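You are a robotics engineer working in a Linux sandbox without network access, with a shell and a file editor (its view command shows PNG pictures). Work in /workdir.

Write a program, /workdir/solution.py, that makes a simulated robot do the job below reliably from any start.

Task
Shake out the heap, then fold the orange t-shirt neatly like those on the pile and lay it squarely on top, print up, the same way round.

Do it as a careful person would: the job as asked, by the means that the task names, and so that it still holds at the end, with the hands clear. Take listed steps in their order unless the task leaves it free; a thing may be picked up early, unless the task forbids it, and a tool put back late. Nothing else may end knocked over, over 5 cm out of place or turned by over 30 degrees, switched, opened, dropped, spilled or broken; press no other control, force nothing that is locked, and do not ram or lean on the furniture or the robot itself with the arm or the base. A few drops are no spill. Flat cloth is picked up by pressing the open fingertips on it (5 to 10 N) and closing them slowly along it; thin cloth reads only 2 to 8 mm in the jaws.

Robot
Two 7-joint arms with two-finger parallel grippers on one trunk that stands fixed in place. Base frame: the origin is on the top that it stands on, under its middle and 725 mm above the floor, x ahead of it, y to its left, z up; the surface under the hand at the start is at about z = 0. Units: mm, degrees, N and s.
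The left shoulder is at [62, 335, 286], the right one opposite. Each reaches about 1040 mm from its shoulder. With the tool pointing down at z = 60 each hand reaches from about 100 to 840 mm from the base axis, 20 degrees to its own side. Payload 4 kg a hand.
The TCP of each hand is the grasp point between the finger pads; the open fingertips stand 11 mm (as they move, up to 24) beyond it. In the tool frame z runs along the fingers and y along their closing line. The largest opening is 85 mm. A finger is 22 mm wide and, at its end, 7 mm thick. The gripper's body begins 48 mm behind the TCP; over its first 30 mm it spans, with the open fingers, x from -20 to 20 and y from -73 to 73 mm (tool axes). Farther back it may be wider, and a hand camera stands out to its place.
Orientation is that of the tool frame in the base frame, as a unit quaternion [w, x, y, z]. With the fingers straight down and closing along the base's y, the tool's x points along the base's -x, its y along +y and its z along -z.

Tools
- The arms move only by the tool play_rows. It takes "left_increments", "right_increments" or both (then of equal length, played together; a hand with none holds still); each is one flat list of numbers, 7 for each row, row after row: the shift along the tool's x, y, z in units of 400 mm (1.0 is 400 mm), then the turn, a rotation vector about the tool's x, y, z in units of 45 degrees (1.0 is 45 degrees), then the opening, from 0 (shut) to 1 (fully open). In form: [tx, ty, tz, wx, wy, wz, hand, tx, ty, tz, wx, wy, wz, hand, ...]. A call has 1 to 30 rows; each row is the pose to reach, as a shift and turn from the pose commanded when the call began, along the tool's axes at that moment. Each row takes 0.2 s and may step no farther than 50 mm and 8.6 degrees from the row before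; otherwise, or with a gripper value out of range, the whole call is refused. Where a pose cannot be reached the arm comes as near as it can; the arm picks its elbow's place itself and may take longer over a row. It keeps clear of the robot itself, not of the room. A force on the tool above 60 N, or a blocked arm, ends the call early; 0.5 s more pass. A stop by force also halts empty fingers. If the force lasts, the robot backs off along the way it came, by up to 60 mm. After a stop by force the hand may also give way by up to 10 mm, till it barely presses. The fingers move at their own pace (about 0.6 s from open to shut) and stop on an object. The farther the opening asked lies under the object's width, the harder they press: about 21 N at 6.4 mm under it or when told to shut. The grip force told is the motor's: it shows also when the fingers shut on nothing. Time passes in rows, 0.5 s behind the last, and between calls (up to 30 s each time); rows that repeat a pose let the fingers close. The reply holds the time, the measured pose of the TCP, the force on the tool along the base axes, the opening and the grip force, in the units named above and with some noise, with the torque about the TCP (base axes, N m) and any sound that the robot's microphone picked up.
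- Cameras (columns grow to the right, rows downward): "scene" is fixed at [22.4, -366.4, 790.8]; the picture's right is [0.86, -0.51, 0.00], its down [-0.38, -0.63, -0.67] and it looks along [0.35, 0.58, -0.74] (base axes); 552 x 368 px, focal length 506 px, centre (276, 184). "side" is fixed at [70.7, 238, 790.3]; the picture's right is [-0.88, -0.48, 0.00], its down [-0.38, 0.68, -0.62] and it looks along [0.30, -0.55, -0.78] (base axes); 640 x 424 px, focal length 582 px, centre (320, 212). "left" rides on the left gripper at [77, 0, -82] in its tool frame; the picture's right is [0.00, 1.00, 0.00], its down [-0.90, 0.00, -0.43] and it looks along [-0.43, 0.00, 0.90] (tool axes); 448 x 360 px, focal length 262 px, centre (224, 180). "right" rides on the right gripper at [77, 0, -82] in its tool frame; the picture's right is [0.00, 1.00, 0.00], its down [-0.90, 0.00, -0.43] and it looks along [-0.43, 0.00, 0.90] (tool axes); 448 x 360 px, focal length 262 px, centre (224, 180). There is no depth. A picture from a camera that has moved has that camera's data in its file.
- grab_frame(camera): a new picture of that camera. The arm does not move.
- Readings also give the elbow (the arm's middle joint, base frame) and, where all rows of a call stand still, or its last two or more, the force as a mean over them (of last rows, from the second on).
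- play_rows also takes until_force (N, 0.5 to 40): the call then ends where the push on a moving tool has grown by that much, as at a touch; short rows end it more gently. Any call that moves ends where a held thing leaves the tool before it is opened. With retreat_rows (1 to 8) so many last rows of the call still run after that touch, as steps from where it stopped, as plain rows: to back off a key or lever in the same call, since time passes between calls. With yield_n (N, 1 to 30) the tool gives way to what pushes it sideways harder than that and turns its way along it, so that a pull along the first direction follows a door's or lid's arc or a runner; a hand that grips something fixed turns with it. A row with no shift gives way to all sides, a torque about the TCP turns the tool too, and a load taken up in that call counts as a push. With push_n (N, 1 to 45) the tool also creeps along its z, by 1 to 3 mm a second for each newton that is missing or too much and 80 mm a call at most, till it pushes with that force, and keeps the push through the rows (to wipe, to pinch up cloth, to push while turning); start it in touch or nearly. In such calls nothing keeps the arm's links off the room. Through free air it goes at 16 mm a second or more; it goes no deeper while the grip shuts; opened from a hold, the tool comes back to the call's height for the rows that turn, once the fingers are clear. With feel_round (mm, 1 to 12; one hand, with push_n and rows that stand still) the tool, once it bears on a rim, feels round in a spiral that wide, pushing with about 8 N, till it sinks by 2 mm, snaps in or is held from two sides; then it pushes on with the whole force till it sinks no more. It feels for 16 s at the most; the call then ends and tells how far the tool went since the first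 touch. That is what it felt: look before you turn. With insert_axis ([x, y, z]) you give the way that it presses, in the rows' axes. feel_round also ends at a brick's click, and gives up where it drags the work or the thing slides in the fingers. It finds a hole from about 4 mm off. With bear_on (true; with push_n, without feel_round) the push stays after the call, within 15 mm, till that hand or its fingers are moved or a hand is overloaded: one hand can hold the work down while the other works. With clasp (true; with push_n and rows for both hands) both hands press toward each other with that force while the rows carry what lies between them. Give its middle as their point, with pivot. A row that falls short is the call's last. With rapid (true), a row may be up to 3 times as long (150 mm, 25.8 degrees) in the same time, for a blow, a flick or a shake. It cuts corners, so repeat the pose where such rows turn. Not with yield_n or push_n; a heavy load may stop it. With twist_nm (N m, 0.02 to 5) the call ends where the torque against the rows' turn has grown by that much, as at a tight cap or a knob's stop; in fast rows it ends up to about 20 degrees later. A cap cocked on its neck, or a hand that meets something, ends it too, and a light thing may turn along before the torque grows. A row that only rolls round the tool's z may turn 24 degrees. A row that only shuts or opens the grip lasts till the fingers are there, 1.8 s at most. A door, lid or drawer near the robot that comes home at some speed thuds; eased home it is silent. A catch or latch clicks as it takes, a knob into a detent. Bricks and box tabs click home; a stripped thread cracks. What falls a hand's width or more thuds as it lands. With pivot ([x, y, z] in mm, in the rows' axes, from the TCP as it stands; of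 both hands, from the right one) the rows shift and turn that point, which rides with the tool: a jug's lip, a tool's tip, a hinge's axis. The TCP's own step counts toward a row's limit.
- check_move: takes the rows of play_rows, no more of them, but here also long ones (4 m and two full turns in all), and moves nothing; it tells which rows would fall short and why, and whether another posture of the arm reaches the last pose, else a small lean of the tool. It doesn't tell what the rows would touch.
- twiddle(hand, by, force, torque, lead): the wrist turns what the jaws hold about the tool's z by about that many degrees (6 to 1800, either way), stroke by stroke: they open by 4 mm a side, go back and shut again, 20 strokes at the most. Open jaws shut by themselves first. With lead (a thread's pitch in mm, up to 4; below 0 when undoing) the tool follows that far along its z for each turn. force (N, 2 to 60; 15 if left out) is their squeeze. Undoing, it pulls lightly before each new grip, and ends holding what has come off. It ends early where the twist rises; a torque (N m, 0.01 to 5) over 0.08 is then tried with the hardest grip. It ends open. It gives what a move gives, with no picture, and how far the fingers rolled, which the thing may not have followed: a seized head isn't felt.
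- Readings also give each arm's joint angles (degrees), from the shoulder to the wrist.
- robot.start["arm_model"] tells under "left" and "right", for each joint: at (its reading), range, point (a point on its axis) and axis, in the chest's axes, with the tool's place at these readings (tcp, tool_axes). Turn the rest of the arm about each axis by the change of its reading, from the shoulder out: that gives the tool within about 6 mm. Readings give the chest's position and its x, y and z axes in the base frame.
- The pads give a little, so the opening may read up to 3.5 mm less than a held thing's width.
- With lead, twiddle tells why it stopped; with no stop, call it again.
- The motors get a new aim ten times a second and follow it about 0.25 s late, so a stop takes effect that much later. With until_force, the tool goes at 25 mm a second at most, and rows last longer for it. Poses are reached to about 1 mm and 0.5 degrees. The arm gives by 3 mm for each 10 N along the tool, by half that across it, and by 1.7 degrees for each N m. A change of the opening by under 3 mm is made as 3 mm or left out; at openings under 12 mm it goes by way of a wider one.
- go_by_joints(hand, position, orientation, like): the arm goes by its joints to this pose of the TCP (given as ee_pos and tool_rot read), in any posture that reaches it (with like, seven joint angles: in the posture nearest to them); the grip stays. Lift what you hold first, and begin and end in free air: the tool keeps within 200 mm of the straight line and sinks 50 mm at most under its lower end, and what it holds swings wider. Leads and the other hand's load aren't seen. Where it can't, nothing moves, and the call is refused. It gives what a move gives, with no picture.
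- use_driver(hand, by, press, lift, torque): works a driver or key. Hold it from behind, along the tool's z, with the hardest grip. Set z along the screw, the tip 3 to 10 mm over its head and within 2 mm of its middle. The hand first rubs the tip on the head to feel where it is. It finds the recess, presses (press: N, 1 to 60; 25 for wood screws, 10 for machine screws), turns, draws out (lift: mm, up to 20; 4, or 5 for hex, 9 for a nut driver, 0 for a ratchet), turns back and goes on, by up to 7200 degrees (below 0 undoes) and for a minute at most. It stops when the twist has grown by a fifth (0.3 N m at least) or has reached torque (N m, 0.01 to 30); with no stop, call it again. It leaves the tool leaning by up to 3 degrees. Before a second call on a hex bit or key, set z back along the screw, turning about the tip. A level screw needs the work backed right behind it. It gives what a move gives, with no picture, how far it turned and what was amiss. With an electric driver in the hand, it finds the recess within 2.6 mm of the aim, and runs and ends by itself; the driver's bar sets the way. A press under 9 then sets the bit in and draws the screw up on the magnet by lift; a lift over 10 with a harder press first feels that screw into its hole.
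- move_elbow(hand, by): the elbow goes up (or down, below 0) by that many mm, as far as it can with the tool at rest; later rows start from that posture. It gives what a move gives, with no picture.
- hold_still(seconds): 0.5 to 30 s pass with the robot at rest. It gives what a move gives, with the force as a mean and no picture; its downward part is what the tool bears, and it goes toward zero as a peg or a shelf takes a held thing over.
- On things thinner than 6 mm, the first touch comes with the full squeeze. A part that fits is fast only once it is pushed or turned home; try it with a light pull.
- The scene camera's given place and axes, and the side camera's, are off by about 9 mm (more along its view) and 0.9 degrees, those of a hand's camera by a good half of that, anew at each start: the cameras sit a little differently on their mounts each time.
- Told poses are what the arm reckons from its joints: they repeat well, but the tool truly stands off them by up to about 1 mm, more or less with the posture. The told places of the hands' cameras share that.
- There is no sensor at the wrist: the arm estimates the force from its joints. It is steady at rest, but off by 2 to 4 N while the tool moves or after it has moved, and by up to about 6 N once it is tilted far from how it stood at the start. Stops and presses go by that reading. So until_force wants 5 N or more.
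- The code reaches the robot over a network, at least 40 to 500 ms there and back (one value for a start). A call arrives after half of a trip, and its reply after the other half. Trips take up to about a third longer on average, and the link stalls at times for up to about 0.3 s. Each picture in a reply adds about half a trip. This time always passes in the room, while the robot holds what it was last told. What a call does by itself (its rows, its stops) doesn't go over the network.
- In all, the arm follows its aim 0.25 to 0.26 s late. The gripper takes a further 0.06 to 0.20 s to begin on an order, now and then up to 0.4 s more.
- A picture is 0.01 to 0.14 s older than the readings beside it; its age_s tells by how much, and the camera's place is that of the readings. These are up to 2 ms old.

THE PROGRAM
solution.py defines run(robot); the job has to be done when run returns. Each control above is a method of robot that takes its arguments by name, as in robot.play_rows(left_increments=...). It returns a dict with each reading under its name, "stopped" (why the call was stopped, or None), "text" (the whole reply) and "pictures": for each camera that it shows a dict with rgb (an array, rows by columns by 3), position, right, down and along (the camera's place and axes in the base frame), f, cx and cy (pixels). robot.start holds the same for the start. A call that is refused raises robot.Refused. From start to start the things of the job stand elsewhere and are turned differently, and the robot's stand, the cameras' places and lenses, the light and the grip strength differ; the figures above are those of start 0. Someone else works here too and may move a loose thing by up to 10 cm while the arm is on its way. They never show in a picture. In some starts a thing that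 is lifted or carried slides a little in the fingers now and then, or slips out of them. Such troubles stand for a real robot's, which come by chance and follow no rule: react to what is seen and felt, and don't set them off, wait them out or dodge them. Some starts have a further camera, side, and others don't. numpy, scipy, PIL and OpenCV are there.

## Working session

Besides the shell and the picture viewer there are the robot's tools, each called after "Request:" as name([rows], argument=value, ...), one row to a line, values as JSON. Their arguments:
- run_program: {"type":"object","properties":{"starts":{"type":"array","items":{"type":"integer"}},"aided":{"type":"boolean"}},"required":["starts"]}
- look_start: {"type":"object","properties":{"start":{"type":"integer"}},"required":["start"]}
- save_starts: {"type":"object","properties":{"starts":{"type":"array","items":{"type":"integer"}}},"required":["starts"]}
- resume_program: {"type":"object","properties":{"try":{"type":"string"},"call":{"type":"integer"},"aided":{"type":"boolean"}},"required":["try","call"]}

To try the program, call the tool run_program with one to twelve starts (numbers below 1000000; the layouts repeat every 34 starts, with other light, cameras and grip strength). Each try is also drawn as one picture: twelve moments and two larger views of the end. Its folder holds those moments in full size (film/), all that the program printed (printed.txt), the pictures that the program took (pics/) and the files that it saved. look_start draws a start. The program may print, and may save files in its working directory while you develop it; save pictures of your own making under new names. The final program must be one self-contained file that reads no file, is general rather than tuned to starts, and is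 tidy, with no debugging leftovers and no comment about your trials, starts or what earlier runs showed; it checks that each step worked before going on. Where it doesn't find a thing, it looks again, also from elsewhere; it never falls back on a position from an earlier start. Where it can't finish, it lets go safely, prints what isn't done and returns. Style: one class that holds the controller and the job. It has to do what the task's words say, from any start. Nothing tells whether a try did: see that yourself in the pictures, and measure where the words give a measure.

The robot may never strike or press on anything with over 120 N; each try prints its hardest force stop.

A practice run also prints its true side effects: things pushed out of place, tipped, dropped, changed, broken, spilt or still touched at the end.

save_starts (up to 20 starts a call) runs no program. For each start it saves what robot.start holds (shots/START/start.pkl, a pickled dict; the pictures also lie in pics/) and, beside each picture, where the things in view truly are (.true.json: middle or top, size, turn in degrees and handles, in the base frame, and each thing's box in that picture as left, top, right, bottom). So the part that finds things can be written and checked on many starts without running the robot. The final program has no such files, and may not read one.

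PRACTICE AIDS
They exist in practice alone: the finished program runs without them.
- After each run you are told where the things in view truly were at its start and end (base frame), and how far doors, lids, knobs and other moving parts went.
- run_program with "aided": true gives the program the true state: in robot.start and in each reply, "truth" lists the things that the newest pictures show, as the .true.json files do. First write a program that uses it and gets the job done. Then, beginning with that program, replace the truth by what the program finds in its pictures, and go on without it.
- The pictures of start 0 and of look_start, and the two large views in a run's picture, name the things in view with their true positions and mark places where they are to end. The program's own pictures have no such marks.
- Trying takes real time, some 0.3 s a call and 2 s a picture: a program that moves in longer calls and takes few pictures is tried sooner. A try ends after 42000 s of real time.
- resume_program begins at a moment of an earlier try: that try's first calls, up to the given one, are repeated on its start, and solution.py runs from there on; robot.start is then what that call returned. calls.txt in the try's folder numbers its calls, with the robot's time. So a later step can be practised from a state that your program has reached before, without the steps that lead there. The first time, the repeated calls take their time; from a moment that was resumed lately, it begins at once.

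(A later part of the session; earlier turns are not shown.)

```bash
cd /workdir; sed -n 640,1010p dev/main.py
```

```text
            ways, bias = zip(*(self.views(hand, target, height * share) for share in (1, 0.85)))
            options[hand] = np.concatenate(ways), np.r_[bias[0], bias[1] + 3]
        self.travel(self.choose(options))
        return [self.picture(hand) for hand in targets]

    def find_wall(self, pictures):
        """The wall's foot is the longest line at which the wooden top ends."""
        points, facing = [], []
        for picture in pictures:
            chart = flatten(picture, 0)
            wood, other = (cv2.blur((chart == kind).astype(np.float32), (13, 13)) for kind in (WOOD, OTHER))
            edge = (wood > 0.4) & (other > 0.4)
            points.append(GRID[edge])
            facing.append(bearing(np.stack(np.gradient(other - wood), -1)[edge]))
        points, facing = np.concatenate(points), np.concatenate(facing)
        best = (300, None, None)
        for angle in range(-90, 91):
            edge = points[np.abs(wrap(facing - angle)) < 20]
            far = edge @ unit(angle)
            votes = np.convolve(np.bincount((far[far > 150] // 5).astype(int), minlength=3), [1, 2, 1], "same")
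            if votes.max() > best[0]:
                best = (votes.max(), angle, edge[np.abs(far - 5 * votes.argmax() - 2.5) < 12])
        _, angle, edge = best
        if angle is not None:
            self.wall = (edge.mean(0), angle - np.degrees(np.polyfit(edge @ unit(angle + 90), edge @ unit(angle), 1)[0]))

    def survey(self):
        """Finds the wall, the heap and the pile, and charts where there is room for the shirt."""
        first = self.now["pictures"]
        pictures = [self.corrected(hand, first[hand]) for hand in HANDS]
        self.find_wall(pictures)
        if self.wall is None:
            self.find_wall(first.values())
        if self.wall is None:
            raise RuntimeError("the table's far edge isn't to be seen")
        for hand in HANDS:
            if local(self.wall, self.shoulder[hand][:2])[1] > -UPPER_ARM + 100:
                # So near to the wall, an arm can't swing past it.
                self.arm[hand]["range"][0, 0] = -SIDE[hand] * self.wall[1]
        spots = np.array([[(300, 330), (220, -150)], [(340, 20), (290, -440)], [(420, -120), (120, -600)], [(300, 300), (480, -480)],
                          [(120, 560), (-60, -560)]], float)
        spots -= over(local(self.wall, spots)[..., 1:] + 260) * unit(self.wall[1])
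        looks = [dict(zip(HANDS, pair)) for pair in spots]
        for count in range(len(looks) + 2):
            if not looks:
                break
            pictures += self.look_at({hand: np.r_[spot, 0] for hand, spot in looks.pop(0).items()}, 540)
            if count == 0:
                continue
            chart = mosaic(pictures[2:], 25)
            found = [(patch, print_on(chart, hull(patch))) for patch in patches(chart == CLOTH, 12000)]
            found.sort(key=lambda item: 0 if item[1] is None else -len(item[1]))
            if len(found) > 1 and found[0][1] is not None:
                self.find_wall(pictures)
                self.cloth = GRID[found[1][0]]
                self.chart_table(pictures + [self.study_pile(GRID[found[0][0]].mean(0))])
                self.feel_pile()
                self.study_pile(self.pile[0])
                return
            middles = [GRID[patch].mean(0) for patch, _ in found if cut_off(chart, patch)]
            looks[:0] = [{self.carrier(middle): middle} for middle in middles[:1]]
        raise RuntimeError("the heap and the pile aren't both to be seen")

    def calibrate(self, hand, middle):
        """Finds how far the hand's camera squints: seen from one spot, turned about, the cloth must keep its place."""
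        toward = unit(bearing(self.shoulder[hand][:2] - middle))
        views = [self.views(hand, np.r_[middle + aside * toward, 0], 410, [19]) for aside in (40, 90, 140)]
        ways = np.concatenate([np.concatenate([np.roll(poses, k * sense, 0) for k in range(0, 11, 2)], 1)
                               for poses, _ in views for sense in (-1, 1)])
        ways[..., 3] = np.unwrap(ways[..., 3], period=360)
        plan = self.choose({hand: (ways, np.concatenate([np.tile(bias + k, 2) for k, (_, bias) in enumerate(views)]))})
        self.travel(plan)
        pictures = [self.picture(hand)]
        self.move({hand: plan[hand][1:]})
        pictures.append(self.picture(hand))
        near = norm(GRID - pictures[0]["position"][:2]) < 320
        first, second = (near * np.select([chart == MAT, chart > MAT], [1, -1]) for chart in (flatten(p, 8) for p in pictures))
        shifts = np.array(list(product(range(-13, 14), repeat=2)))
        misfit = np.array([(np.roll(first, shift, (0, 1)) * second < 0).sum() for shift in shifts])
        shift = CELL * shifts[misfit <= misfit.min() + 0.04 * np.ptp(misfit)].mean(0)
        if misfit.min() < 0.4 * misfit.mean():
            effects = [np.array([p["right"][:2], p["down"][:2]]).T * p["position"][2] / p["f"] for p in pictures]
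            self.squint[hand] += np.linalg.lstsq(effects[1] - effects[0], shift, rcond=0.1)[0]

    def carrier(self, point):
        return min(HANDS, key=lambda hand: norm(point - self.shoulder[hand][:2]))

    def study_pile(self, near):
        """Measures the pile's place and size from straight above; gives the picture."""
        for attempt in range(4):
            picture, = self.look_at({self.carrier(near): np.r_[near, self.pile_height]}, 370 + 40 * attempt)
            seen = printed_patch(picture, self.pile_height, near)
            if seen is None:
                continue
            points, printed = seen
            centre, size, angle = cv2.minAreaRect(points.astype(np.float32))
            heading = angle + 90 * (size[1] > size[0])
            heading += 180 * ((printed.mean(0) - centre) @ unit(heading) > 0)
            if norm(near - centre) < 50 and len(points) * CELL ** 2 > 0.88 * np.prod(size):
                self.pile, self.pile_size, self.pile_print = (np.array(centre), heading), np.sort(size) + PILE_RIM, printed
                return picture
            near = np.array(centre)
        raise RuntimeError("the pile can't be made out")

    def feel_pile(self):
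        """Measures the pile's height with a light touch."""
        hand = self.carrier(self.pile[0])
        spots = world(self.pile, list(product((-45, 0, 45), (-60, 0, 50))))
        ways = np.array([[np.r_[spot, height, yaw, pitch * unit(yaw), AJAR] for height in (160, 100, 12)]
                         for spot in spots for yaw in range(0, 360, 30) for pitch in (-22, 0, 22)])
        ways = drawn_back(ways, FINGERTIP)
        effort = np.abs(self.solve(hand, ways[:, 0]) - self.joints(hand)).max(1)
        plan = self.choose({hand: (ways, 0.03 * effort + 0.2 * norm(ways[:, 0, 4:6]) + 0.02 * norm(ways[:, 0, :2] - self.pile[0]))})
        self.travel(plan)
        self.move({hand: plan[hand][1:2]})
        if self.move({hand: plan[hand][2:]}, step=3, until_force=6):
            raise RuntimeError("the pile isn't where it was seen")
        self.pile_height = drawn_back(self.pose(hand), -FINGERTIP)[2] + 2 - 11 * abs(self.rotation(hand).as_matrix()[2, 0])
        self.move({hand: plan[hand][:1]})

    def off_pile(self, points):
        return norm(over(np.abs(local(self.pile, points)) - self.pile_size / 2))

    def chart_table(self, pictures):
        """Charts the free top: the mat, the bare wood between it and the wall, and where the heap lies."""
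        charts = np.array([flatten(picture, 0) for picture in pictures])
        green = GRID[patches((charts == MAT).any(0), 0)[0]]
        mat = local(self.wall, green)
        rim = cv2.convexHull(np.round((world(self.wall, np.r_[mat, mat * [1, 0]]) - GRID[0, 0]) / CELL).astype(np.int32))
        table = cv2.fillConvexPoly(np.zeros(GRID.shape[:2], np.uint8), rim[..., ::-1].copy(), 1) > 0
        strip = local(self.wall, GRID)[..., 1] > np.percentile(mat[:, 1], 98) - 10
        free = np.isin(charts, (MAT, CLOTH)).any(0) | (charts == WOOD).any(0) & strip
        free = ndimage.binary_closing(free, np.ones((3, 3)), iterations=4) & (self.off_pile(GRID) > 20) & table
        self.space = CELL * (ndimage.distance_transform_edt(free) - ndimage.distance_transform_edt(~free))
        self.things = CELL * ndimage.distance_transform_edt(free | ~ndimage.binary_erosion(table, iterations=8))
        self.sill = SILL_FROM_END - np.percentile(mat[:, 0], 99.8)
        self.mat = table & ~strip & (self.off_pile(GRID) > 50)

    def see_shirt(self, expected, height=6):
        """Looks at where the shirt should lie and takes its outline; looks again if it isn't all in view."""
        for attempt in range(4):
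            middle = expected.mean(0)
            shift = np.array([0, 130.0])
            targets = {hand: np.r_[middle + SIDE[hand] * shift, 0] for hand in HANDS}
            pictures = self.look_at(targets, 470 + 30 * attempt)
            chart = mosaic(pictures, height)
            found = patches(((chart == CLOTH) | (chart == WOOD) & self.mat) & (self.off_pile(GRID) > 15), 12000)
            if found:
                patch = min(found, key=lambda part: norm(GRID[part].mean(0) - middle))
                expected = self.cloth = GRID[patch]
                self.print_up = print_on(chart, patch) is not None
                foreign = np.all([flatten(picture, height) == OTHER for picture in pictures], 0) & ~patch
                foreign = np.any([self.off_pile(GRID) < 20] + patches(foreign, 1500), 0)
                self.clutter = CELL * ndimage.distance_transform_edt(~foreign)
                if not cut_off(chart, patch):
                    return
        raise RuntimeError("the shirt isn't to be seen")

    def find_hem(self):
        """The frame of a straight edge as long as a hem, with two square corners, and its half length; or None."""
        width = self.pile_size[0]
        best = (0.86, None)
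        for heading in range(0, 360, 2):
            x, y = local((np.zeros(2), heading), self.cloth).T
            edge = np.percentile(y, 0.5)
            near = y < edge + 0.7 * width
            low, high = np.percentile(x[near], (1, 99))
            fill = near.sum() * CELL ** 2 / ((high - low) * 0.7 * width) - 0.05 * abs(high - low - 1.66 * width) / width
            if 1.4 * width < high - low < 1.9 * width and fill > best[0]:
                best = (fill, ((world((0, heading), [(low + high) / 2, edge]), heading), (high - low) / 1.96))
        return best[1]

    def sections(self, frame, levels):
        """Where the shirt begins and ends in x at these values of y."""
        x, y = local(frame, self.cloth).T
        cuts = [x[np.abs(y - level) < 5] for level in levels]
        return np.array([(cut.min(), cut.max()) if len(cut) else (0, 0) for cut in cuts])

    def ends(self, frame, places):
        """Where the shirt begins and where it ends in y at these values of x."""
        x, y = local(frame, self.cloth).T
        cuts = [y[np.abs(x - at) < 4] for at in places]
        return np.array([(cut.min(initial=100), cut.max(initial=0)) for cut in cuts]).T

    def collar_middle(self, frame):
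        """The point halfway between the collar's two tips, which stand out above the shoulders."""
        middles, half = np.arange(-45, 46, CELL), 0.28 * self.pile_size[0]
        heights = (self.ends(frame, middles - half)[1] + self.ends(frame, middles + half)[1]) / 2
        return middles[heights > heights.max() - 1.5].mean(), heights.max()

    def collar_shows(self, frame):
        middle, height = self.collar_middle(frame)
        left, neck, right = self.ends(frame, middle + self.pile_size[0] * np.array([-0.45, 0, 0.45]))[1]
        return abs(middle) < 15 and min(height - neck, height - (left + right) / 2) > 4

    def align(self, frame, folded=False):
        """The frame set on the middle line of the shirt as it lies, and the shirt's length."""
        y = local(frame, self.cloth)[:, 1]
        levels = y.min() + np.ptp(y) * np.linspace(0.12, 0.8 if folded else 0.5, 8)
        middles = list(zip(self.sections(frame, levels).mean(1), levels)) + ([] if folded else [self.collar_middle(frame)] * 4)
        slope, offset = np.polyfit(*np.transpose(middles)[::-1], 1)
        frame = (world(frame, [offset, 0]), frame[1] - np.degrees(np.arctan(slope)))
        frame = (world(frame, [0, np.median(self.ends(frame, (-60, -30, 30, 60))[0])]), frame[1])
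        return frame, np.percentile(local(frame, self.cloth)[:, 1], 99.95)

    def lies_flat(self, frame, length, slack):
        """Tells whether the shirt has its full length and width, and a straight hem."""
        cuts = self.sections(frame, length * np.array([0.1, 0.2, 0.3, 0.4, 0.47, 0.72, 0.79])) / self.pile_size[0]
        hem = self.ends(frame, self.pile_size[0] * np.linspace(-0.65, 0.65, 7))[0]
        wide = np.abs(cuts).min() > 0.74 - slack / 400 and np.abs(cuts[:5]).max() < 0.95 + slack / 200
        straight = np.ptp(hem - np.linspace(hem[0], hem[-1], 7)) < 20 + slack / 2 and abs(hem[0] - hem[-1]) < 34 + slack
        return wide and straight and length > 1.78 * self.pile_size[1] - slack

    def is_oblong(self):
        """Tells whether the shirt fills a rectangle about as wide as the pile."""
        size = np.sort(cv2.minAreaRect(self.cloth.astype(np.float32))[1]) + CELL
        return 0.8 < size[0] / self.pile_size[0] < 1.22 and len(self.cloth) * CELL ** 2 > 0.8 * size.prod()

    # ---- the paths of the fingertips

    @staticmethod
    def laid_out(frame, rows):
        """Rows of a path, given in a frame, in the base frame; what they leave out at the end is zero."""
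        rows = np.array([np.r_[row, np.zeros(7 - len(row))] for row in rows])
        rows[:, :2], rows[:, 3] = world(frame, rows[:, :2]), rows[:, 3] + frame[1]
        return rows

    @staticmethod
    def edge_grip(edge, inset, tip):
        """The first row of a path that pinches an edge from behind, with the outer finger just off the cloth."""
        return edge[0], edge[1] + inset / 2 - 8, 9 + (inset / 2 + 12) * np.sin(np.radians(tip)), 0, 0, inset + 10, tip

    @staticmethod
    def joined(pick, lay):
        """One path of two, with the least turn between them."""
        lay[:, 3] = pick[-1, 3] + wrap(lay[:, 3] - pick[-1, 3])
        return np.r_[pick, lay]

    def shake_paths(self, tips, inset, hang, frame):
        """Two tips of the cloth (left, right) are lifted and drawn apart; the hem comes down on the frame's origin."""
        heap = (tips.mean(0), bearing(tips[0] - tips[1]) + 90)
        near, far = min(norm(tips[0] - tips[1]) / 2 - inset, CUFF_SPAN / 2), CUFF_SPAN / 2
        paths = []
        for side in (1, -1):
            x = side * (norm(tips[0] - tips[1]) / 2 - inset)
            pick = self.laid_out(heap, [(x, 0, 9, 0, 0, 44), (x, 0, 120, 0, 0.4)])
            paths.append(self.joined(pick, self.laid_out(frame, [
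                (side * near, 70, 410, 0, 1), (side * far, 70, 410, 0, 1), (side * far, -20 - CUFF_DRAG, hang, 0, 1),
                (side * far, 0.4 * hang - CUFF_DRAG / 2, 0.58 * hang, 0, 1.5), (side * far, hang - 10, 10, 0, 2)])))
        return paths

    def relay_paths(self, hem, edges, inset, frame, flip):
        """The hem is lifted at two edges (x, y); the shirt is laid on the frame, its collar first."""
        length = PATTERN[-1, 1] * self.pile_size[1]
        top, turn = length + HEM_DRAG, 180 * flip
        rows = [(top - 25, length + 10, 1), (top - 5, length - 25, 1), ((top + 20) / 2, length / 2 - 10, 1.4), (inset, 7, 2)]
        if not flip:
            rows = [(top - 70 - DIP, length + 10, 1), (top - 55 - DIP, length - 25, 1), (top - 50, length - 20 - DIP, 1)] + rows
        paths = []
        for edge, side in zip(edges, (1, -1) if flip else (-1, 1)):
            x = side * norm(edges[0] - edges[1]) / 2
            pick = self.laid_out(hem, [self.edge_grip(edge, inset, EDGE_TIP), (edge[0], edge[1] + 50, 130, 0, 0.4)])
            paths.append(self.joined(pick, self.laid_out(frame, [(x, y, z, turn, stage) for y, z, stage in rows])))
        return paths

    def fold_path(self, start, end, inset, tip, landing, steps):
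        """An edge of the cloth is carried in an arc from one place to another."""
        line = ((start + end) / 2, bearing(end - start))
        reach, u = norm(end - start) / 2 - inset, np.linspace(0, 1, steps + 1)[1:]
        along = reach * (u - 0.5 - np.cos(np.pi * u) / 2) + OVERSHOOT * u
        height = 6 + (landing - 6) * u + FOLD_LIFT * reach * over(np.sin(np.pi * u)) ** 0.8
        grip = self.edge_grip(local(line, start), inset, tip)
        return self.laid_out(line, [grip] + [(0, y, z, 0, 2 * t) for y, z, t in zip(along, height, u)])

    def carry_paths(self, end, grips, length, hold):
        """The folded shirt is lifted by its fold, turned over and laid on the pile, its collar first."""
        top, level = length + hold.drag, self.pile_height
        goal = (world(self.pile, (0, hold.short - length / 2)), end[1] + wrap(self.pile[1] + 180 - end[1]))
        pivot = self.shoulder[self.carrier(self.pile[0])][:2]
        shares = np.arange(4) / 4
        frames = list(zip(swung(pivot, world(end, (0, 0.75 * length)), world(goal, (0, -top)), shares), end[1] + shares * (goal[1] - end[1])))
        paths = []
        for grip in grips:
            x, last = grip[0] + np.sign(grip[0]) * CARRY_TAUT, grip[1] + hold.inset / 2
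            hang = length - last
            pick = self.laid_out(end, [self.edge_grip(grip, hold.inset, hold.tip), (x, 0.3 * hang, 0.5 * hang, 0, 0.25)])
            swing = [self.laid_out(frame, [(x, 0, hang + level + 30, 0, 0.6 + 0.1 * k)]) for k, frame in enumerate(frames)]
            lay = self.laid_out(goal, [(x, -y, z + level, 0, stage) for y, z, stage in (
                (top, hang + 15, 1), (top - 10, hang - 8, 1), (top - 0.45 * (top - last), 0.6 * hang, 1.4),
                (last + 0.17 * hang, 0.28 * hang, 1.85), (last, CARRY_LANDING, 2))])
            paths.append(np.concatenate([pick, *swing, lay]))
        return paths

    # ---- where to fold

    def pattern(self):
        """Points round the flat shirt and within it, in its own frame."""
        rim = np.concatenate([np.linspace(a, b, 8, endpoint=False) for a, b in zip(PATTERN, PATTERN[1:])])
        half = np.r_[rim, list(product((0.18, 0.53), (0.3, 0.6, 0.9, 1.2, 1.5)))] * self.pile_size
        return np.r_[half, half * [-1, 1]]

    def side_line(self, frame, side, widths):
        """The frame whose x axis is a side fold, heading for the shirt's middle."""
        ends = np.c_[np.multiply(widths, side / 2), (0, 1.8)] * self.pile_size
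        return world(frame, ends[0]), frame[1] + bearing(ends[1] - ends[0]) + 90 * (side - 1)

    def relay_cost(self, hem, frame, flip=False, edges=None):
        edges = np.array([(-0.74, 0), (0.74, 0)]) * self.pile_size if edges is None else edges
        return dear(self.share(self.relay_paths(hem, edges, INSET, frame, flip), HANGING, True)[1])

    def try_holds(self):
        """Finds the best holds by which the arms can lay the folded shirt on the pile; one hand is the last resort."""
        found = []
        for hold in HOLDS:
            beyond = world(self.pile, [(x, self.pile_size[1] / 2 + hold.short + 10) for x in range(-80, 81, 40)])
            if not hold.short or lookup(self.things, beyond).all():
                grips = np.array([(-1, 0), (1, 0)]) * (np.mean(hold.widths) * self.pile_size[0] / 2 - hold.margin)
                paths = self.carry_paths(self.pile, grips, self.pile_size[1], hold)
                cost, want = self.share([path[-5:] for path in paths], CARRYING)[:2]
                found += [hold._replace(cost=hold.cost + 2 * cost)] * int(want < 12)
        self.usable_holds = sorted(found, key=lambda hold: hold.cost)[:2] + [ONE_HANDED]

    def plan_carry(self, frame, cloth, rough=False, deeper=0):
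        """The best way to carry the folded shirt to the pile: the cost, want of margin, ways, edges to pinch and hold."""
        middle = world(frame, np.percentile(local(frame, cloth), (2, 98), axis=0).mean(0))
        inward = unit(frame[1])
        reach = np.percentile((middle - cloth) @ inward, 99.5)
        end = (middle - reach * inward, frame[1])
        x, y = local(end, cloth).T
        best = (np.inf,)
        for hold in self.usable_holds:
            extra = hold.cost - self.usable_holds[0].cost
            if extra >= best[0]:
                break
            grips = corners(end, cloth, hold.margin) if hold.margin else np.array([(0, y[np.abs(x) < 6].min())])
            paths = self.carry_paths(end, grips, 2 * reach, hold._replace(inset=hold.inset + deeper))
            _, want, plan, hands = self.share(paths, CARRYING if hold.margin else BALANCING, rough)
            edges = {hand: (world(end, grip), inward) for hand, grip in zip(hands, grips)}
            best = min(best, (dear(want) + extra, want, plan, edges, hold), key=lambda item: item[0])
        return best

    def packet(self, frame):
        """Points of the folded shirt as it will lie, if it lies flat on this frame."""
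        points = np.array(list(product(np.linspace(-0.47, 0.47, 30), np.linspace(0.87, 1.85, 30))))
        return world(frame, points * self.pile_size)

    def folding_costs(self, frame):
        """Step by step, what it costs the arms to lay a shirt on this frame, to fold it and to stack it."""
        (hem, _), (sleeve, level), (_, length) = PATTERN[[1, 4, -1]] * self.pile_size
        width = 0.94 * self.pile_size[0]
        grips = np.array([(-1, 0), (1, 0)]) * (width / 2 - 10)
        yield self.plan_carry(frame, self.packet(frame), True)[0]
        folds = [[((side * x, y), (side * (width - x), y)) for x, y in ((hem, 25), (sleeve, level))] for side in (-1, 1)]
        for moves in folds + [zip(grips, grips + [0, length - 20])]:
            yield dear(self.share([self.fold_path(*world(frame, move), INSET, 5, 15, 2) for move in moves], FOLDING, True)[1])
        yield self.relay_cost(frame, frame)

    def laying_outline(self):
        """The room that the shirt takes while it is laid flat, and the fingers beside it while it is folded."""
        outline = self.pattern()
        collar, hem = outline[:, 1] > 1.6 * self.pile_size[1], (outline[:, 1] == 0) & (np.abs(outline[:, 0]) < 0.55 * self.pile_size[0])
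        sides = outline[(np.abs(outline[:, 0]) > 0.8 * self.pile_size[0]) & (outline[:, 1] < 45)]
        return np.r_[outline, outline[collar] + [0, HEM_DRAG / 2], outline[hem] - [0, 24], sides + np.sign(sides) * [22, 0]]

    def choose_place(self, headings, outline, costs):
        """The frame on which this outline has room and the arms' costs (a generator for a frame) are least."""
        middle = outline.mean(0)

        def crowding(centres, heading):
            points = centres[:, None] + world((0, heading), outline - middle)
            room = np.minimum(lookup(self.space, points).min(1), -local(self.wall, points)[..., 1].max(1) - 20)
```

```bash
cd /workdir; sed -n 1010,1390p dev/main.py
```

```text
            room = np.minimum(lookup(self.space, points).min(1), -local(self.wall, points)[..., 1].max(1) - 20)
            return dear(over(12 - room) * 0.7) + 0.12 * over(45 - room) + 0.01 * norm(centres - [400, -40])

        def frame_at(centre, heading):
            return centre - world((0, heading), middle), heading

        def attempt(centre, heading, limit):
            total = crowding(centre[None], heading)[0]
            steps = costs(frame_at(centre, heading))
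            while total < limit:
                cost = next(steps, None)
                if cost is None:
                    return total, centre, heading
                total += cost
            return np.inf, centre, heading

        centres = np.array(list(product(range(130, 660, 15), range(-450, 400, 15))), float)
        seeds, tried = [], []
        for heading in headings:
            prior = crowding(centres, heading)
            for _ in range(3):
                k = prior.argmin()
                seeds.append((prior[k], centres[k], heading))
                prior[norm(centres - centres[k]) < 70] = np.inf
        seeds.sort(key=lambda seed: seed[0])
        # The best seeds wander downhill, each for itself; as time goes on, ever fewer of them do.
        for k in range(len(seeds) + PLACE_STEPS):
            if k < len(seeds):
                tried.append(attempt(*seeds[k][1:], tried[11][0] if k > 11 else np.inf))
            else:
                n = int(12 * self.random.random() ** 1.5 * over(1 - 1.2 * (k - len(seeds)) / PLACE_STEPS))
                total, centre, heading = tried[n]
                stride = np.interp(total, (30, 500), (11, 28))
                moved = attempt(centre + self.random.normal(0, stride, 2), heading + self.random.normal(0, stride / 2.6), total)
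                tried[n] = min(tried[n], moved, key=lambda item: item[0])
            tried.sort(key=lambda item: item[0])
            if tried[0][0] < 3 + 0.05 * k:
                break
        return frame_at(*tried[0][1:])

    # ---- handling the cloth

    def edge_is_there(self, hand, edge, inward, slack):
        chart = flatten(self.picture(hand), 6)
        inner, outer = (edge + inward * depth + np.array(list(product((-3, 0, 3), repeat=2))) for depth in (18, -slack))
        bare = (lookup(chart, inner) == MAT) | (lookup(chart, inner) == WOOD) & ~lookup(self.mat, inner)
        covered = np.isin(lookup(chart, outer), (CLOTH, WOOD)) & lookup(self.mat, outer)
        return bare.mean() < 0.5 and (not slack or covered.mean() < 0.5)

    def nip(self, edges, slide):
        """Presses the fingertips on the cloth and shuts them; if the hand slides, its inner finger stays in place."""
        shut, rows = np.array([0, 0, 0, 0, 0.2, 0.4, 0.6, 0.8, 1, 1, 1]), {}
        for hand, (_, inward) in edges.items():
            rows[hand] = np.tile(self.pose(hand), (len(shut), 1))
            rows[hand][:, :2] += shut[:, None] * inward * (self.opening[hand] / 2 if slide else 4)
            rows[hand][:, 6] *= (1 - shut) * (self.opening[hand] * (1 - shut) > 12)
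        return self.play(rows, push_n=PRESS)

    @staticmethod
    def deepen(way, inward, flip):
        """Changes a way, so that both fingertips come down on the cloth and its edge still lands in the same place."""
        closing = attitude(way[2:])[:, :2, 1]
        closing *= np.sign(closing[0] @ inward) * (-1 if flip else 1)
        way[3:, :2] += 18 * np.linspace(0, 1.2, len(closing)).clip(0, 1)[1:, None] * closing[1:]
        way[:3, :2] += 18 * inward
        way[:3, 4:6] -= (way[2, 4:6] @ inward) * inward
        way[:3, 6] = 36

    def pinch(self, plan, want, edges, check, slack=28, slide=True, flip=True, thickness=0.5):
        """Pinches the cloth at these edges (hand -> point, way in); tells whether all hands hold it, else they let go."""
        if want > CLEARANCE + 5:
            self.good_tilts.clear()
            return False
        for hand, (edge, inward) in edges.items():
            if slide and self.off_pile(edge) > 0 and lookup(self.clutter, edge - 12 * inward) < 14:
                self.deepen(plan[hand], inward, flip)
        try:
            self.travel(plan)
        except RuntimeError:
            self.good_tilts.clear()
            return False
        arrived = self.move({hand: plan[hand][1:2] for hand in edges})
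        if arrived and (not check or all(self.edge_is_there(hand, *edges[hand], slack) for hand in edges)):
            if self.move({hand: [drawn_back(plan[hand][2], by) for by in (22, 8, 0)] for hand in edges}) and self.nip(edges, slide):
                missed = {hand: edge for hand, edge in edges.items() if self.now[hand + "_grip_width"] < 1.35}
                if (not missed or self.nip_deeper(plan, missed, flip)) and self.holds(edges, thickness):
                    return True
        self.let_go(edges)
        return False

    def nip_deeper(self, plan, edges, flip):
        """Pinches once more, farther in."""
        ways = {}
        for hand, (_, inward) in edges.items():
            self.deepen(plan[hand], inward, flip)
            ways[hand] = [drawn_back(self.pose(hand), 25)] + [drawn_back(plan[hand][2], by) for by in (25, 25, 8, 0)]
        return self.move(ways) and self.nip(edges, False)

    def let_go(self, hands):
        """Opens the fingers and draws the hands back and up."""
        ways = {}
        for hand in hands:
            here = np.r_[self.pose(hand)[:6], max(self.opening[hand], AJAR)]
            ways[hand] = [here, drawn_back(here, 40), drawn_back(here, 40) + RAISED]
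        self.move(ways)

    def lay(self, ways, legs=(3, -2), turn_back=False):
        """Carries the cloth along these ways and lets it go; tells whether nothing slipped or stopped the hands.

        They halt between the legs. After a slip they go on, unless they are to turn back; after any other stop
        they go back the way they came.
        """
        done = all(self.move({hand: way[first:last] for hand, way in ways.items()}, 34) for first, last in zip(legs, legs[1:]))
        if not done:
            reached = 2 + sum(norm(way[2:-2, :3] - self.pose(hand)[:3]) for hand, way in ways.items()).argmin()
            onward = "left the tool" in self.now["stopped"] and not turn_back
            rest = {hand: way[min(reached + 1, len(way) - 3):-2] if onward else np.array(way[max(reached - 1, 2):1:-1])
                    for hand, way in ways.items()}
            for way in rest.values():
                way[:, 6] = 0
                way[-1, 2] += 6
            self.move(rest, 34)
        done = done and self.holds(ways)
        self.let_go(ways)
        return done

    def shake(self, heading):
        swing = np.r_[45 * unit(heading), 20, 0, 0, 0, 0]
        beats = np.array([0, 1, 1, -1, -1, 1, 1, -1, -1, 0])[:, None]
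        self.play({hand: self.pose(hand) + beats * swing for hand in HANDS}, rapid=True)

    # ---- the job

    def shake_out(self, place, attempt, frame=None):
        """Lifts the cloth by its sleeves (if it has no frame, by two far tips), shakes it and lays it out."""
        rim = cv2.convexHull(self.cloth.astype(np.float32))[:, 0].astype(float)
        if frame is not None:
            ends = rim[(local(frame, rim) @ [[-1, 1], [0.1, 0.1]]).argmax(0)]
        elif len(self.cloth) * CELL ** 2 < 1.3 * self.pile_size.prod() or attempt % 3 == 2:
            ends = rim[list(np.unravel_index(norm(rim[:, None] - rim).argmax(), (len(rim),) * 2))]
        else:
            tips = cv2.approxPolyDP(rim.astype(np.float32), 22, True)[:, 0].astype(float)
            ends = np.roll(tips, 1 - norm(tips - np.roll(tips, 1, 0)).argmax(), 0)[:2]
        ends = ends[np.argsort(local(self.wall, ends)[:, 0])]
        line = unit(bearing(ends[0] - ends[1]))
        tips = []
        for end, outward in zip(ends, (line, -line)):
            tip = self.cloth[((self.cloth - end) @ outward > -30) & (norm(self.cloth - end) < 55)].mean(0)
            tips.append(tip + outward * ((end - tip) @ outward))
        tips, inset, hang = np.array(tips), CUFF_INSET + 5 * (attempt % 3), 285 if frame is None else 335

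        def costs(frame):
            yield dear(self.share(self.shake_paths(tips, inset, hang, frame), HANGING, True)[1])
            yield min(self.relay_cost(frame, place), self.relay_cost(frame, frame) + 15)

        outline = self.pattern()[self.pattern()[:, 1] < 1.3 * self.pile_size[1]]
        outline[outline[:, 1] == 0, 1] -= CUFF_DRAG / 2
        frame = self.choose_place(range(105, 256, 15), outline, costs)
        _, want, plan, hands = self.share(self.shake_paths(tips, inset, hang, frame), HANGING)
        if not self.pinch(plan, want, dict(zip(hands, zip(tips, (-line, line)))), attempt < 3, slack=0, slide=False):
            self.see_shirt(self.cloth, 10)
            return False
        self.move({hand: way[3:5] for hand, way in plan.items()})
        self.move({hand: way[5:6] for hand, way in plan.items()}, step=12, until_force=7)
        held = self.holds(HANDS)
        for hand, way in plan.items():
            way[6:, :2] += self.pose(hand)[:2] - way[5, :2]
        self.shake(frame[1])
        self.lay(plan, (6, -2))
        for hand in HANDS:
            if not self.squint[hand].any():
                self.calibrate(hand, world(frame, outline).mean(0))
        self.see_shirt(world(frame, outline))
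        return held

    def relay(self, hem, half, place, attempt):
        """Lifts the shirt by its hem and lays it flat on its front; tells whether it could be brought to this place."""
        x, y = local(hem, self.cloth).T
        edges = np.array([(at, y[np.abs(x - at) < 11].min()) for at in (22 - half, half - 22)])
        inset, flip, frame = INSET + 2 + 4 * (attempt % 3), self.print_up, place

        def costs(stop):
            yield self.relay_cost(hem, stop, flip, edges)
            yield self.relay_cost(stop, place)

        if min(self.relay_cost(hem, place, flip, edges) for _ in range(3)) > dear(18):
            frame = self.choose_place(range(0, 360, 15), self.laying_outline(), costs)
        _, want, plan, hands = self.share(self.relay_paths(hem, edges, inset, frame, flip), HANGING)
        if not self.pinch(plan, want, {hand: (world(hem, edge), unit(hem[1])) for hand, edge in zip(hands, edges)}, attempt < 5, flip=flip):
            self.see_shirt(self.cloth)
            return False
        self.lay(plan)
        self.see_shirt(world(frame, self.pattern()))
        return frame is place

    def spread(self, place):
        """Shakes the shirt out and lays it flat on its front at this place; gives its frame and length."""
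        self.see_shirt(self.cloth, 10)
        shaken = laid = False
        for attempt in range(9):
            hem = self.find_hem() if shaken else None
            if hem is None:
                shaken, laid = self.shake_out(place, attempt) or shaken, False
                continue
            frame, length = self.align(hem[0])
            if laid and not self.print_up and self.collar_shows(frame):
                if self.lies_flat(frame, length, 3 * attempt):
                    return frame, length
                self.shake_out(place, attempt, frame)
                laid = False
            else:
                laid = self.relay(*hem, place, attempt)
        raise RuntimeError("the shirt doesn't come to lie flat")

    def overhang(self, line, bands):
        """In each band along a fold line, the farthest edge (x, y) of the cloth that is still behind it."""
        x, y = local(line, self.cloth).T
        edges = []
        for low, high in np.sort(bands):
            band = (x > low) & (x < high)
            if band.any() and y[band].min() < -30:
                edges.append((x[band & (y < y[band].min() + 8)].mean(), y[band].min()))
        return edges

    def turn_over(self, choices, inset, tip, landing, attempt):
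        """Carries edges of the cloth over by the first choice of moves (start, end) that is within reach."""
        best = (np.inf,)
        for moves in choices:
            paths = [self.fold_path(start, end, inset + 3 * attempt, tip, landing, 6) for start, end in moves]
            best = min(best, (*self.share(paths, FOLDING)[1:], moves, paths), key=lambda item: item[0])
            if best[0] < 10:
                break
        want, plan, hands, moves, paths = best
        edges = {hand: (move[0], unit(path[0, 3])) for hand, move, path in zip(hands, moves, paths)}
        if self.pinch(plan, want, edges, attempt < 2, slack=40):
            self.lay({hand: plan[hand] for hand in hands})
        self.see_shirt(self.cloth, 0.6 * landing)

    def fold_side(self, frame, length, side, widths):
        """Folds one side in, held at the hem and the sleeve; tells whether nothing is left beyond the fold."""
        line, hem = self.side_line(frame, side, widths), min(self.ends(frame, [0.72 * side * self.pile_size[0]])[0, 0], 25)
        bands = [side * np.array([(hem + low, hem + low + 22), (0.55 * length, high * length)])
                 for low, high in ((10, 0.9), (10, 0.72), (36, 0.66))]
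        for attempt in range(4):
            if not self.overhang(line, bands[0]):
                break
            choices = [[world(line, [(x, y), (x, -y)]) for x, y in self.overhang(line, band)] for band in bands]
            self.turn_over(filter(None, choices), INSET, EDGE_TIP, 10, attempt)
        return not self.overhang(line, bands[0])

    def fold_up(self, frame):
        """Folds the hem up to the shoulders; tells whether it stays there."""
        for attempt in range(5):
            y = local(frame, self.cloth)[:, 1]
            if np.ptp(y) < self.pile_size[1] + 50 or attempt == 4:
                return np.ptp(y) < self.pile_size[1] + 50
            starts = corners(frame, self.cloth, 8)
            ends = np.c_[starts[:, 0] - starts[:, 0].mean(), [y.max() - HEM_SHORT] * 2]
            self.turn_over([list(zip(world(frame, starts), world(frame, ends)))], HALF_INSET, HALF_TIP, 20, attempt)

    def stack(self, frame):
        """Lays the folded shirt on the pile; gives the hold that got it there, or None if it came undone."""
        for attempt in range(4):
            if not self.is_oblong() or abs(np.ptp(local(frame, self.cloth)[:, 1]) - self.pile_size[1]) > 40:
                break
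            self.study_pile(self.pile[0])
            _, want, plan, edges, hold = self.plan_carry(frame, self.cloth, deeper=4 * attempt)
            held = self.pinch(plan, want, edges, attempt < 2, slack=50, thickness=ALL_LAYERS - 0.4 * attempt ** 2)
            if held and self.lay({hand: plan[hand] for hand in edges}, (3, -6, -2) if hold.margin else (3, -2), turn_back=True):
                return hold
            self.see_shirt(self.cloth, 12)
        return None

    def draw_home(self, hold):
        """Takes a shirt that was let go short of its place by the middle of its fold, and draws it along the pile."""
        frame = (world(self.pile, (0, hold.short - self.pile_size[1] / 2)), self.pile[1])
        for attempt in range(3):
            inset = hold.inset + 4 * attempt
            path = self.laid_out(frame, [self.edge_grip((0, 0), inset, hold.tip), (0, inset - 12, 20, 0, 0, 0, 15),
                                         (0, inset - 9 - hold.short, CARRY_LANDING, 0, 0, 0, 20)])
            path[:, 2] += self.pile_height
            _, want, plan, (hand,) = self.share([path], FOLDING)
            if self.pinch(plan, want, {hand: (frame[0], unit(frame[1]))}, False, flip=False, thickness=ALL_LAYERS - 1.5 * attempt):
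                self.lay({hand: plan[hand]})
                return

    def stroke(self, start, by):
        """Presses the fingertips on a shoulder of the shirt on the pile, at this x, and slides them sideways."""
        path = self.laid_out(self.pile, [(x, 55, self.pile_height + 9, 0, 0, 40) for x in (start, start + by)])
        _, want, plan, (hand,) = self.share([path], FOLDING)
        if want < CLEARANCE:
            way = plan[hand]
            self.travel(plan)
            if self.move({hand: [way[1], drawn_back(way[2], 22), drawn_back(way[2], 8), way[2]]}):
                shares = np.clip(np.arange(-3, 9) / 6, 0, 1)[:, None]
                self.play({hand: self.pose(hand) + shares * (way[3] - way[2])}, push_n=PRESS)
            self.let_go([hand])

    def see_top(self):
        """The points of the outline and of the print of the shirt on the pile, or None if no whole print shows."""
        for height in (380, 450):
            picture, = self.look_at({self.carrier(self.pile[0]): np.r_[self.pile[0], self.pile_height]}, height)
            seen = printed_patch(picture, self.pile_height + 18, self.pile[0])
            if seen is not None and len(seen[1]) > 0.75 * len(self.pile_print):
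                return seen
        return None

    def lies_neatly(self, outline, printed):
        """Tells whether the shirt lies within the pile's edges, with its print where the pile's is."""
        aside = np.abs(shoulders(self.pile, printed) - shoulders(self.pile, self.pile_print)).max()
        along = abs((printed.mean(0) - self.pile_print.mean(0)) @ unit(self.pile[1]))
        turn = abs(wrap(2 * (axis_of(printed) - axis_of(self.pile_print)))) / 2
        wider = np.ptp(local(self.pile, outline)[:, 0]) - self.pile_size[0]
        return self.off_pile(outline).max() < 21 and wider < 22 and aside < 16 and along < 42 and turn < 12

    def square_up(self, hold):
        """Strokes the shirt's shoulders outward till its print lies over the pile's; tells whether it then lies neatly."""
        if hold.short:
            self.draw_home(hold)
        # Carried by one hand, the shirt comes down with a ridge at the collar.
        ridge = np.full(2, 0.0 if hold.margin else 16.0)
        for strokes in range(6):
            seen = self.see_top()
            if seen is None:
                return False
            sides = shoulders(self.pile, seen[1])
            lag = (shoulders(self.pile, self.pile_print) - sides) * (-1, 1) + ridge
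            k = lag.argmax()
            if not 6 < lag[k] < 50 or strokes == 5:
                return self.lies_neatly(*seen)
            self.stroke(sides[k], (-1, 1)[k] * min(lag[k] + 8, 35))
            ridge[k] = 0

    def take_back(self, place):
        """Lifts a shirt that lies badly off the pile and lets it down on the free place."""
        hand, middle = self.carrier(self.pile[0]), world(place, self.pattern()).mean(0)
        pivot = self.shoulder[hand][:2]
        for spot in world(self.pile, [(0, 20), (0, -50), (45, 70), (-45, 70)]):
            arc = swung(pivot, spot, middle, np.linspace(0, 1, 5))
            rows = [(*spot, self.pile_height + 25, 0, 0, 50)] + [(*point, 450, 0, 1) for point in arc] + [(*middle, 40, 0, 2)]
            path = self.laid_out((np.zeros(2), 90), rows)
            path[:, 3] = np.unwrap(bearing(path[:, :2] - pivot), period=360) + 90
            _, want, plan = self.fit({hand: path}, HANGING, 8)
            if self.pinch(plan, want, {hand: (spot, np.zeros(2))}, False, slide=False):
                self.lay({hand: plan[hand]})
                self.cloth = world(place, self.pattern())
                return
        raise RuntimeError("it lies badly there and can't be taken off again")

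    def work(self):
        self.survey()
        self.try_holds()
        place = self.choose_place(self.pile[1] + np.arange(90, 271, 15), self.laying_outline(), self.folding_costs)
        for attempt in range(ATTEMPTS):
            frame, length = self.spread(place)
            hold = self.plan_carry(frame, self.packet(frame))[-1]
            if all(self.fold_side(frame, length, side, hold.widths) for side in (-1, 1)) and self.is_oblong():
                frame, _ = self.align(frame, folded=True)
                hold = self.fold_up(frame) and self.stack(frame)
                if hold and self.square_up(hold):
                    return
                if hold and attempt < ATTEMPTS - 1:
                    self.take_back(place)
        raise RuntimeError("its folds don't stay")

    def run(self):
        try:
            self.work()
        except (RuntimeError, self.robot.Refused) as trouble:
            print("Not done: the shirt isn't neatly on the pile, because", trouble)
            shut = [hand for hand in HANDS if self.opening[hand] < AJAR]
            if shut:
                self.let_go(shut)


def run(robot):
    ShirtFolder(robot).run()
```

```bash
cd /workdir/dev; cat build.sh; cat variants.py; cat wrap.py 2>/dev/null | head -80; cat ed.py; cat pl3.py; ls ../runs/025 | head -30; nproc
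```

```text
#!/bin/bash
cd /workdir; cat dev/main.py dev/wrap.py dev/variants.py > solution.py
def extra(job, say, spy, truth, R, T):
    mock = hasattr(type(job.robot), 'mock')
    if mock:
        from why import why
        p = job.pinch
        def pinch(plan, want, *a, **k):
            if want > 6: say('why', why(job, plan))
            return p(plan, want, *a, **k)
        job.pinch = pinch
    pic, top, lay, move, home = job.picture, job.see_top, job.lay, job.move, job.draw_home
    ends = []
    def picture(hand):
        job.last = pic(hand); return job.last
    job.picture = picture
    def see_top():
        seen = top()
        if mock and len(ends) == 0: seen = (seen[0], seen[1] + 12 * unit(job.pile[1] + 90))
        if not mock: pickle.dump((job.last, job.pile, truth), open(f'end{len(ends)}.pkl', 'wb'))
        ends.append(1); o = truth.get('o'); L = lambda q: R(local(job.pile, np.array(q)[..., :2]))
        say('top', len(ends) - 1, seen and ('err', R(shoulders(job.pile, seen[1]) - shoulders(job.pile, job.pile_print)), 'along', R((seen[1].mean(0) - job.pile_print.mean(0)) @ unit(job.pile[1])),
            'turn', R(wrap(2 * (axis_of(seen[1]) - axis_of(job.pile_print))) / 2), 'ext', R(local(job.pile, seen[0]).min(0)), R(local(job.pile, seen[0]).max(0)), 'off', R(job.off_pile(seen[0]).max())),
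            o and ('neck', L(o['neck']), 'own', L(o['own_corners']), o['top_z']), 'f' in truth and L(truth['f']['centre']))
        return seen
    job.see_top = see_top
    def draw_home(hold):
        if not mock: see_top()
        home(hold)
    job.draw_home = draw_home
    spy('stroke', lambda r, a, b: (R(a), R(b)))
    def filmed(ways, legs=(3, -2), turn_back=False):
        if turn_back:
            for k in (2, -7, -3):
                e = unit(job.pile[1] + 180)
                if k < 0: say('tilts', k, {h[0]: (R(w[k, 4:6] @ e), R(w[k, 4:6] @ left_of(e))) for h, w in ways.items()})
        if not turn_back or len(legs) < 3 or mock: return lay(ways, legs, turn_back)
        n = [0]
        def mv(w, step=42, **k):
            r = move(w, step, **k); n[0] += 1
            if n[0] == 1: job.film('halt')
            return r
        job.move = mv
        r = lay(ways, legs, True); job.move = move
        return r
    job.lay = filmed
if os.environ.get('V'): VARIANTS['all'] = eval('dict(' + os.environ['V'] + ')')
ATTEMPTS = 1
VARIANTS.update({361: dict(HOLDS=[]), 363: dict(ONE_HANDED=ONE_HANDED._replace(drag=85, inset=38)), 343: dict(HOLDS=HOLDS[2:])})


# ======== DEV
import re, os, time, traceback, sys, pickle
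STATE = 'opening wall space mat sill things clutter pile pile_size pile_top pile_height pile_print cloth print_up squint gains'.split()
VARIANTS = {}; RESUME = None
def run(robot):
    mock = hasattr(type(robot), 'mock')
    st = robot.mock if mock else int((re.findall(r'start(\d+)', os.getcwd()) or [0])[0])
    out = sys.stdout if mock else open('log.txt', 'w'); t0 = time.time()
    globals().update(VARIANTS.get(st, {})); globals().update(VARIANTS.get('all', {}))
    resumed = not mock and robot.start['time'] > 1
    if resumed: robot.start.setdefault('arm_model', pickle.load(open(f'/workdir/shots/{st}/start.pkl', 'rb'))['arm_model'])
    job = ShirtFolder(robot); truth = {}; calls = []
    class Spy:
        Refused = robot.Refused
        def __getattr__(self, name):
            def call(**k):
                r = getattr(robot, name)(**k); calls.append((name, k, {a: b for a, b in r.items() if a not in ('pictures', 'arm_model')})); return r
            return call
    if not mock: job.robot = Spy()
    def say(*a): print(f"[{time.time()-t0:4.0f} {job.now['time']:5.1f}]", *a, file=out, flush=True)
    say(st, {k: (v[:1] if k == "HOLDS" else v[2] if k in ("CARRYING", "BALANCING") else v) for k, v in VARIANTS.get(st, {}).items()})
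    def R(x):
        if isinstance(x, dict): return {k: R(v) for k, v in x.items()}
        if isinstance(x, (tuple, list)): return [R(v) for v in x]
        if isinstance(x, np.ndarray): return np.round(x).astype(int).tolist() if x.size < 12 else '..'
        return round(float(x)) if isinstance(x, (float, np.floating)) else x
    def spy(name, show):
        f = getattr(job, name)
        def g(*a, **k):
            r = f(*a, **k); s = show(r, *a, **k)
            if s is not None: say(name, s)
            return r
        setattr(job, name, g)
    grab = robot.grab_frame; shots = []; squints = []
    def picture(hand):
        r = grab(camera=hand); shots.append(hand)
        for t in r.get('truth') or []:
            if t['name'] == 'orange t-shirt' or t['name'].startswith('folded') and t['centre'][2] > 28: truth[t['name'][0]] = t
        p = r['pictures'][hand]; squints.append(job.squint[hand].tolist())
        return job.corrected(hand, p) if not mock else dict(p, cx=p['cx'] + job.squint[hand][0], cy=p['cy'] + job.squint[hand][1])
    job.picture = picture
    W = lambda: [job.now[h + '_grip_width'] for h in HANDS]
    def T():
        t = truth.get('o'); return '' if t is None else f"T own{R([c[:2] for c in t['own_corners']])} neck{R(t['neck'])} open{t['lies_open']} top{t['top_z']}"
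    def note(r, rows, **k):
        l = [x[:150] for x in job.now['text'].split('\n') if 'stopped' in x or 'reach' in x or 'leant' in x or 'sound' in x.lower() or 'thud' in x]
        return l or None
    spy('play', note)
    spy('swing', lambda r, h, q: (h, r, R(np.abs(job.joints(h) - q).max())))
    spy('route', lambda r, e, d: None if len(r) < 3 and job.route_margin(r) > 16 else ([''.join(h[0] for h in l) for l in r], R(job.route_margin(r))))
    route = job.route
    def guarded(ends, d):
        try: return route(ends, d)
        except RuntimeError:
            say('STUCK', [(h, R(job.joints(h)), R(q), R(job.ease(h, job.joints(h))[0]), R(job.ease(h, q)[0])) for h, q in ends.items()])
            pickle.dump(({k: v for k, v in job.now.items() if k != 'pictures'}, ends, job.arm, {k: v for k, v in vars(job).items() if k in STATE}), open(f'stuck{st}.pkl', 'wb')); raise
    job.route = guarded
    spy('study_pile', lambda r, n: (R(job.pile), R(job.pile_size), R(job.pile_height), 'T', 'f' in truth and (truth['f']['centre'], truth['f']['yaw'] + 90)))
    spy('survey', lambda r: ('wall', R(job.wall[0] @ unit(job.wall[1])), R(job.wall[1])))
    spy('choose_place', lambda r, hd, o, c: (R(world(r, o.mean(0))), R(r[1]), 'room', R(lookup(job.space, world(r, o)).min()), R(list(c(r))), 'n', 0))
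    def tilt(p, e): return f'l{p[4:6] @ e:.0f}p{abs(p[4:6] @ left_of(e)):.0f}'
    def shut():
        c = [c for c in calls[-2:] if 'push_n' in c[1]]
        return [(c[0][2][h + '_grip_width'], round(c[0][2][h + '_ee_pos'][2])) for h in HANDS] if c else None
    spy('pinch', lambda r, plan, want, edges, *a, **k: (r, 'want', R(want), shut(), {h[0]: (R(e[0]), tilt(plan[h][2], e[1]), R(norm(plan[h][-3, 4:6]))) for h, e in edges.items()}, len(calls)))
    spy('try_holds', lambda r: [(h.margin, h.short, round(h.cost)) for h in job.usable_holds])
    spy('feel_pile', lambda r: R(job.pile_height))
    spy('nip_deeper', lambda r, plan, edges, flip: (list(edges), r, W()))
    spy('plan_carry', lambda r, f, c, rough=False, **k: None if rough else (R(r[1]), r[-1].margin, r[-1].short, 'size', R(np.ptp(local(f, c), axis=0))))
    spy('lies_neatly', lambda r, *a: r)
    spy('take_back', lambda r, p: '')
    spy('calibrate', lambda r, h, m: (h, np.round(job.squint[h], 1).tolist()))
    spy('collar_shows', lambda r, *a: None if r else 'no')
    spy('edge_is_there', lambda r, *a: None if r else a[0] + ' NO')
    spy('shake', lambda r, h: (W(), 'span', R(norm(job.pose('left')[:3] - job.pose('right')[:3]))))
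    spy('lay', lambda r, *a, **k: None if r else 'LOST')
    def seen(r, *a):
        np.save(f'cloth{len(shots)}.npy', job.cloth.astype('f4')) if not mock else None
class Ed:
    def __init__(s,f='/workdir/dev/main.py'): s.f=f; s.s=open(f).read()
    def sub(s,a,b,all=False):
        assert a in s.s,a
        assert all or s.s.count(a)==1,('many',a)
        s.s=s.s.replace(a,b)
    def block(s,start,end,new):
        i=s.s.index(start); j=s.s.index(end,i); s.s=s.s[:i]+new+s.s[j:]
    def save(s): open(s.f,'w').write(s.s)
from hold2 import *
import importlib
for a in sys.argv[2:]:
    st,seed=(list(map(int,a.split(':')))+[0])[:2]
    j=job(st); j.__class__=importlib.import_module(sys.argv[1]).ShirtFolder; j.random=np.random.default_rng(seed); j.try_holds()
    out=j.laying_outline(); t=time.time(); f=j.choose_place(j.pile[1]+np.arange(90,271,15),out,j.folding_costs)
    print(sys.argv[1],a,world(f,out.mean(0)).round(),round(f[1]%360),'room',round(M.lookup(j.space,world(f,out)).min()),round(-local(j.wall,world(f,out))[:,1].max()-20),[round(c) for c in j.folding_costs(f)],f'{time.time()-t:.0f}s',flush=True)
2ls: cannot access '../runs/025': No such file or directory
```

```bash
cd /workdir/dev; cat films.py; python films.py /tmp/f25.jpg 025:345 025:351 025:348 025:349 025:330 025:341 025:343 025:361; diff main_025a.py main_025.py
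```

```text
import sys,glob
from PIL import Image, ImageDraw
ds=[glob.glob(f'/workdir/runs/{a.replace(":","_start")}')[0] for a in sys.argv[2:]]; n=min(4,len(ds))
out=Image.new('RGB',(n*400,-(-len(ds)//n)*380))
for k,d in enumerate(ds):
    im=Image.open(d+'/film.png').convert('RGB').crop((790,610,1130,930)).resize((400,376),Image.LANCZOS)
    ImageDraw.Draw(im).text((4,4),d[-12:],fill=(255,255,0)); out.paste(im,(k%n*400,k//n*380))
out.save(sys.argv[1],quality=88)
68c68
< ATTEMPTS = 3
---
> ATTEMPTS, PLACE_STEPS = 3, 600
1016,1017c1016
<         def attempt(centre, heading):
<             limit = tried[min(3, len(tried) - 1)][0] if len(tried) > 3 else np.inf
---
>         def attempt(centre, heading, limit):
1023,1025c1022
<                     tried.append((total, centre, heading))
<                     tried.sort(key=lambda item: item[0])
<                     return
---
>                     return total, centre, heading
1026a1024
>             return np.inf, centre, heading
1037c1035,1036
<         for k in range(len(seeds) + 240):
---
>         # The best seeds wander downhill, each for itself; as time goes on, ever fewer of them do.
>         for k in range(len(seeds) + PLACE_STEPS):
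1039c1038
<                 attempt(*seeds[k][1:])
---
>                 tried.append(attempt(*seeds[k][1:], tried[11][0] if k > 11 else np.inf))
1041,1044c1040,1045
<                 hopeful = [seed for seed in seeds if seed[0] < tried[0][0] - 5]
<                 pool = (hopeful or tried[:4], tried[:4], hopeful or tried[:1], tried[:1])[k % 4]
<                 _, centre, heading = pool[self.random.integers(len(pool))]
<                 attempt(centre + self.random.normal(0, 14, 2), heading + self.random.normal(0, 6))
---
>                 n = int(12 * self.random.random() ** 1.5 * over(1 - 1.2 * (k - len(seeds)) / PLACE_STEPS))
>                 total, centre, heading = tried[n]
>                 stride = np.interp(total, (30, 500), (11, 28))
>                 moved = attempt(centre + self.random.normal(0, stride, 2), heading + self.random.normal(0, stride / 2.6), total)
>                 tried[n] = min(tried[n], moved, key=lambda item: item[0])
>             tried.sort(key=lambda item: item[0])
```

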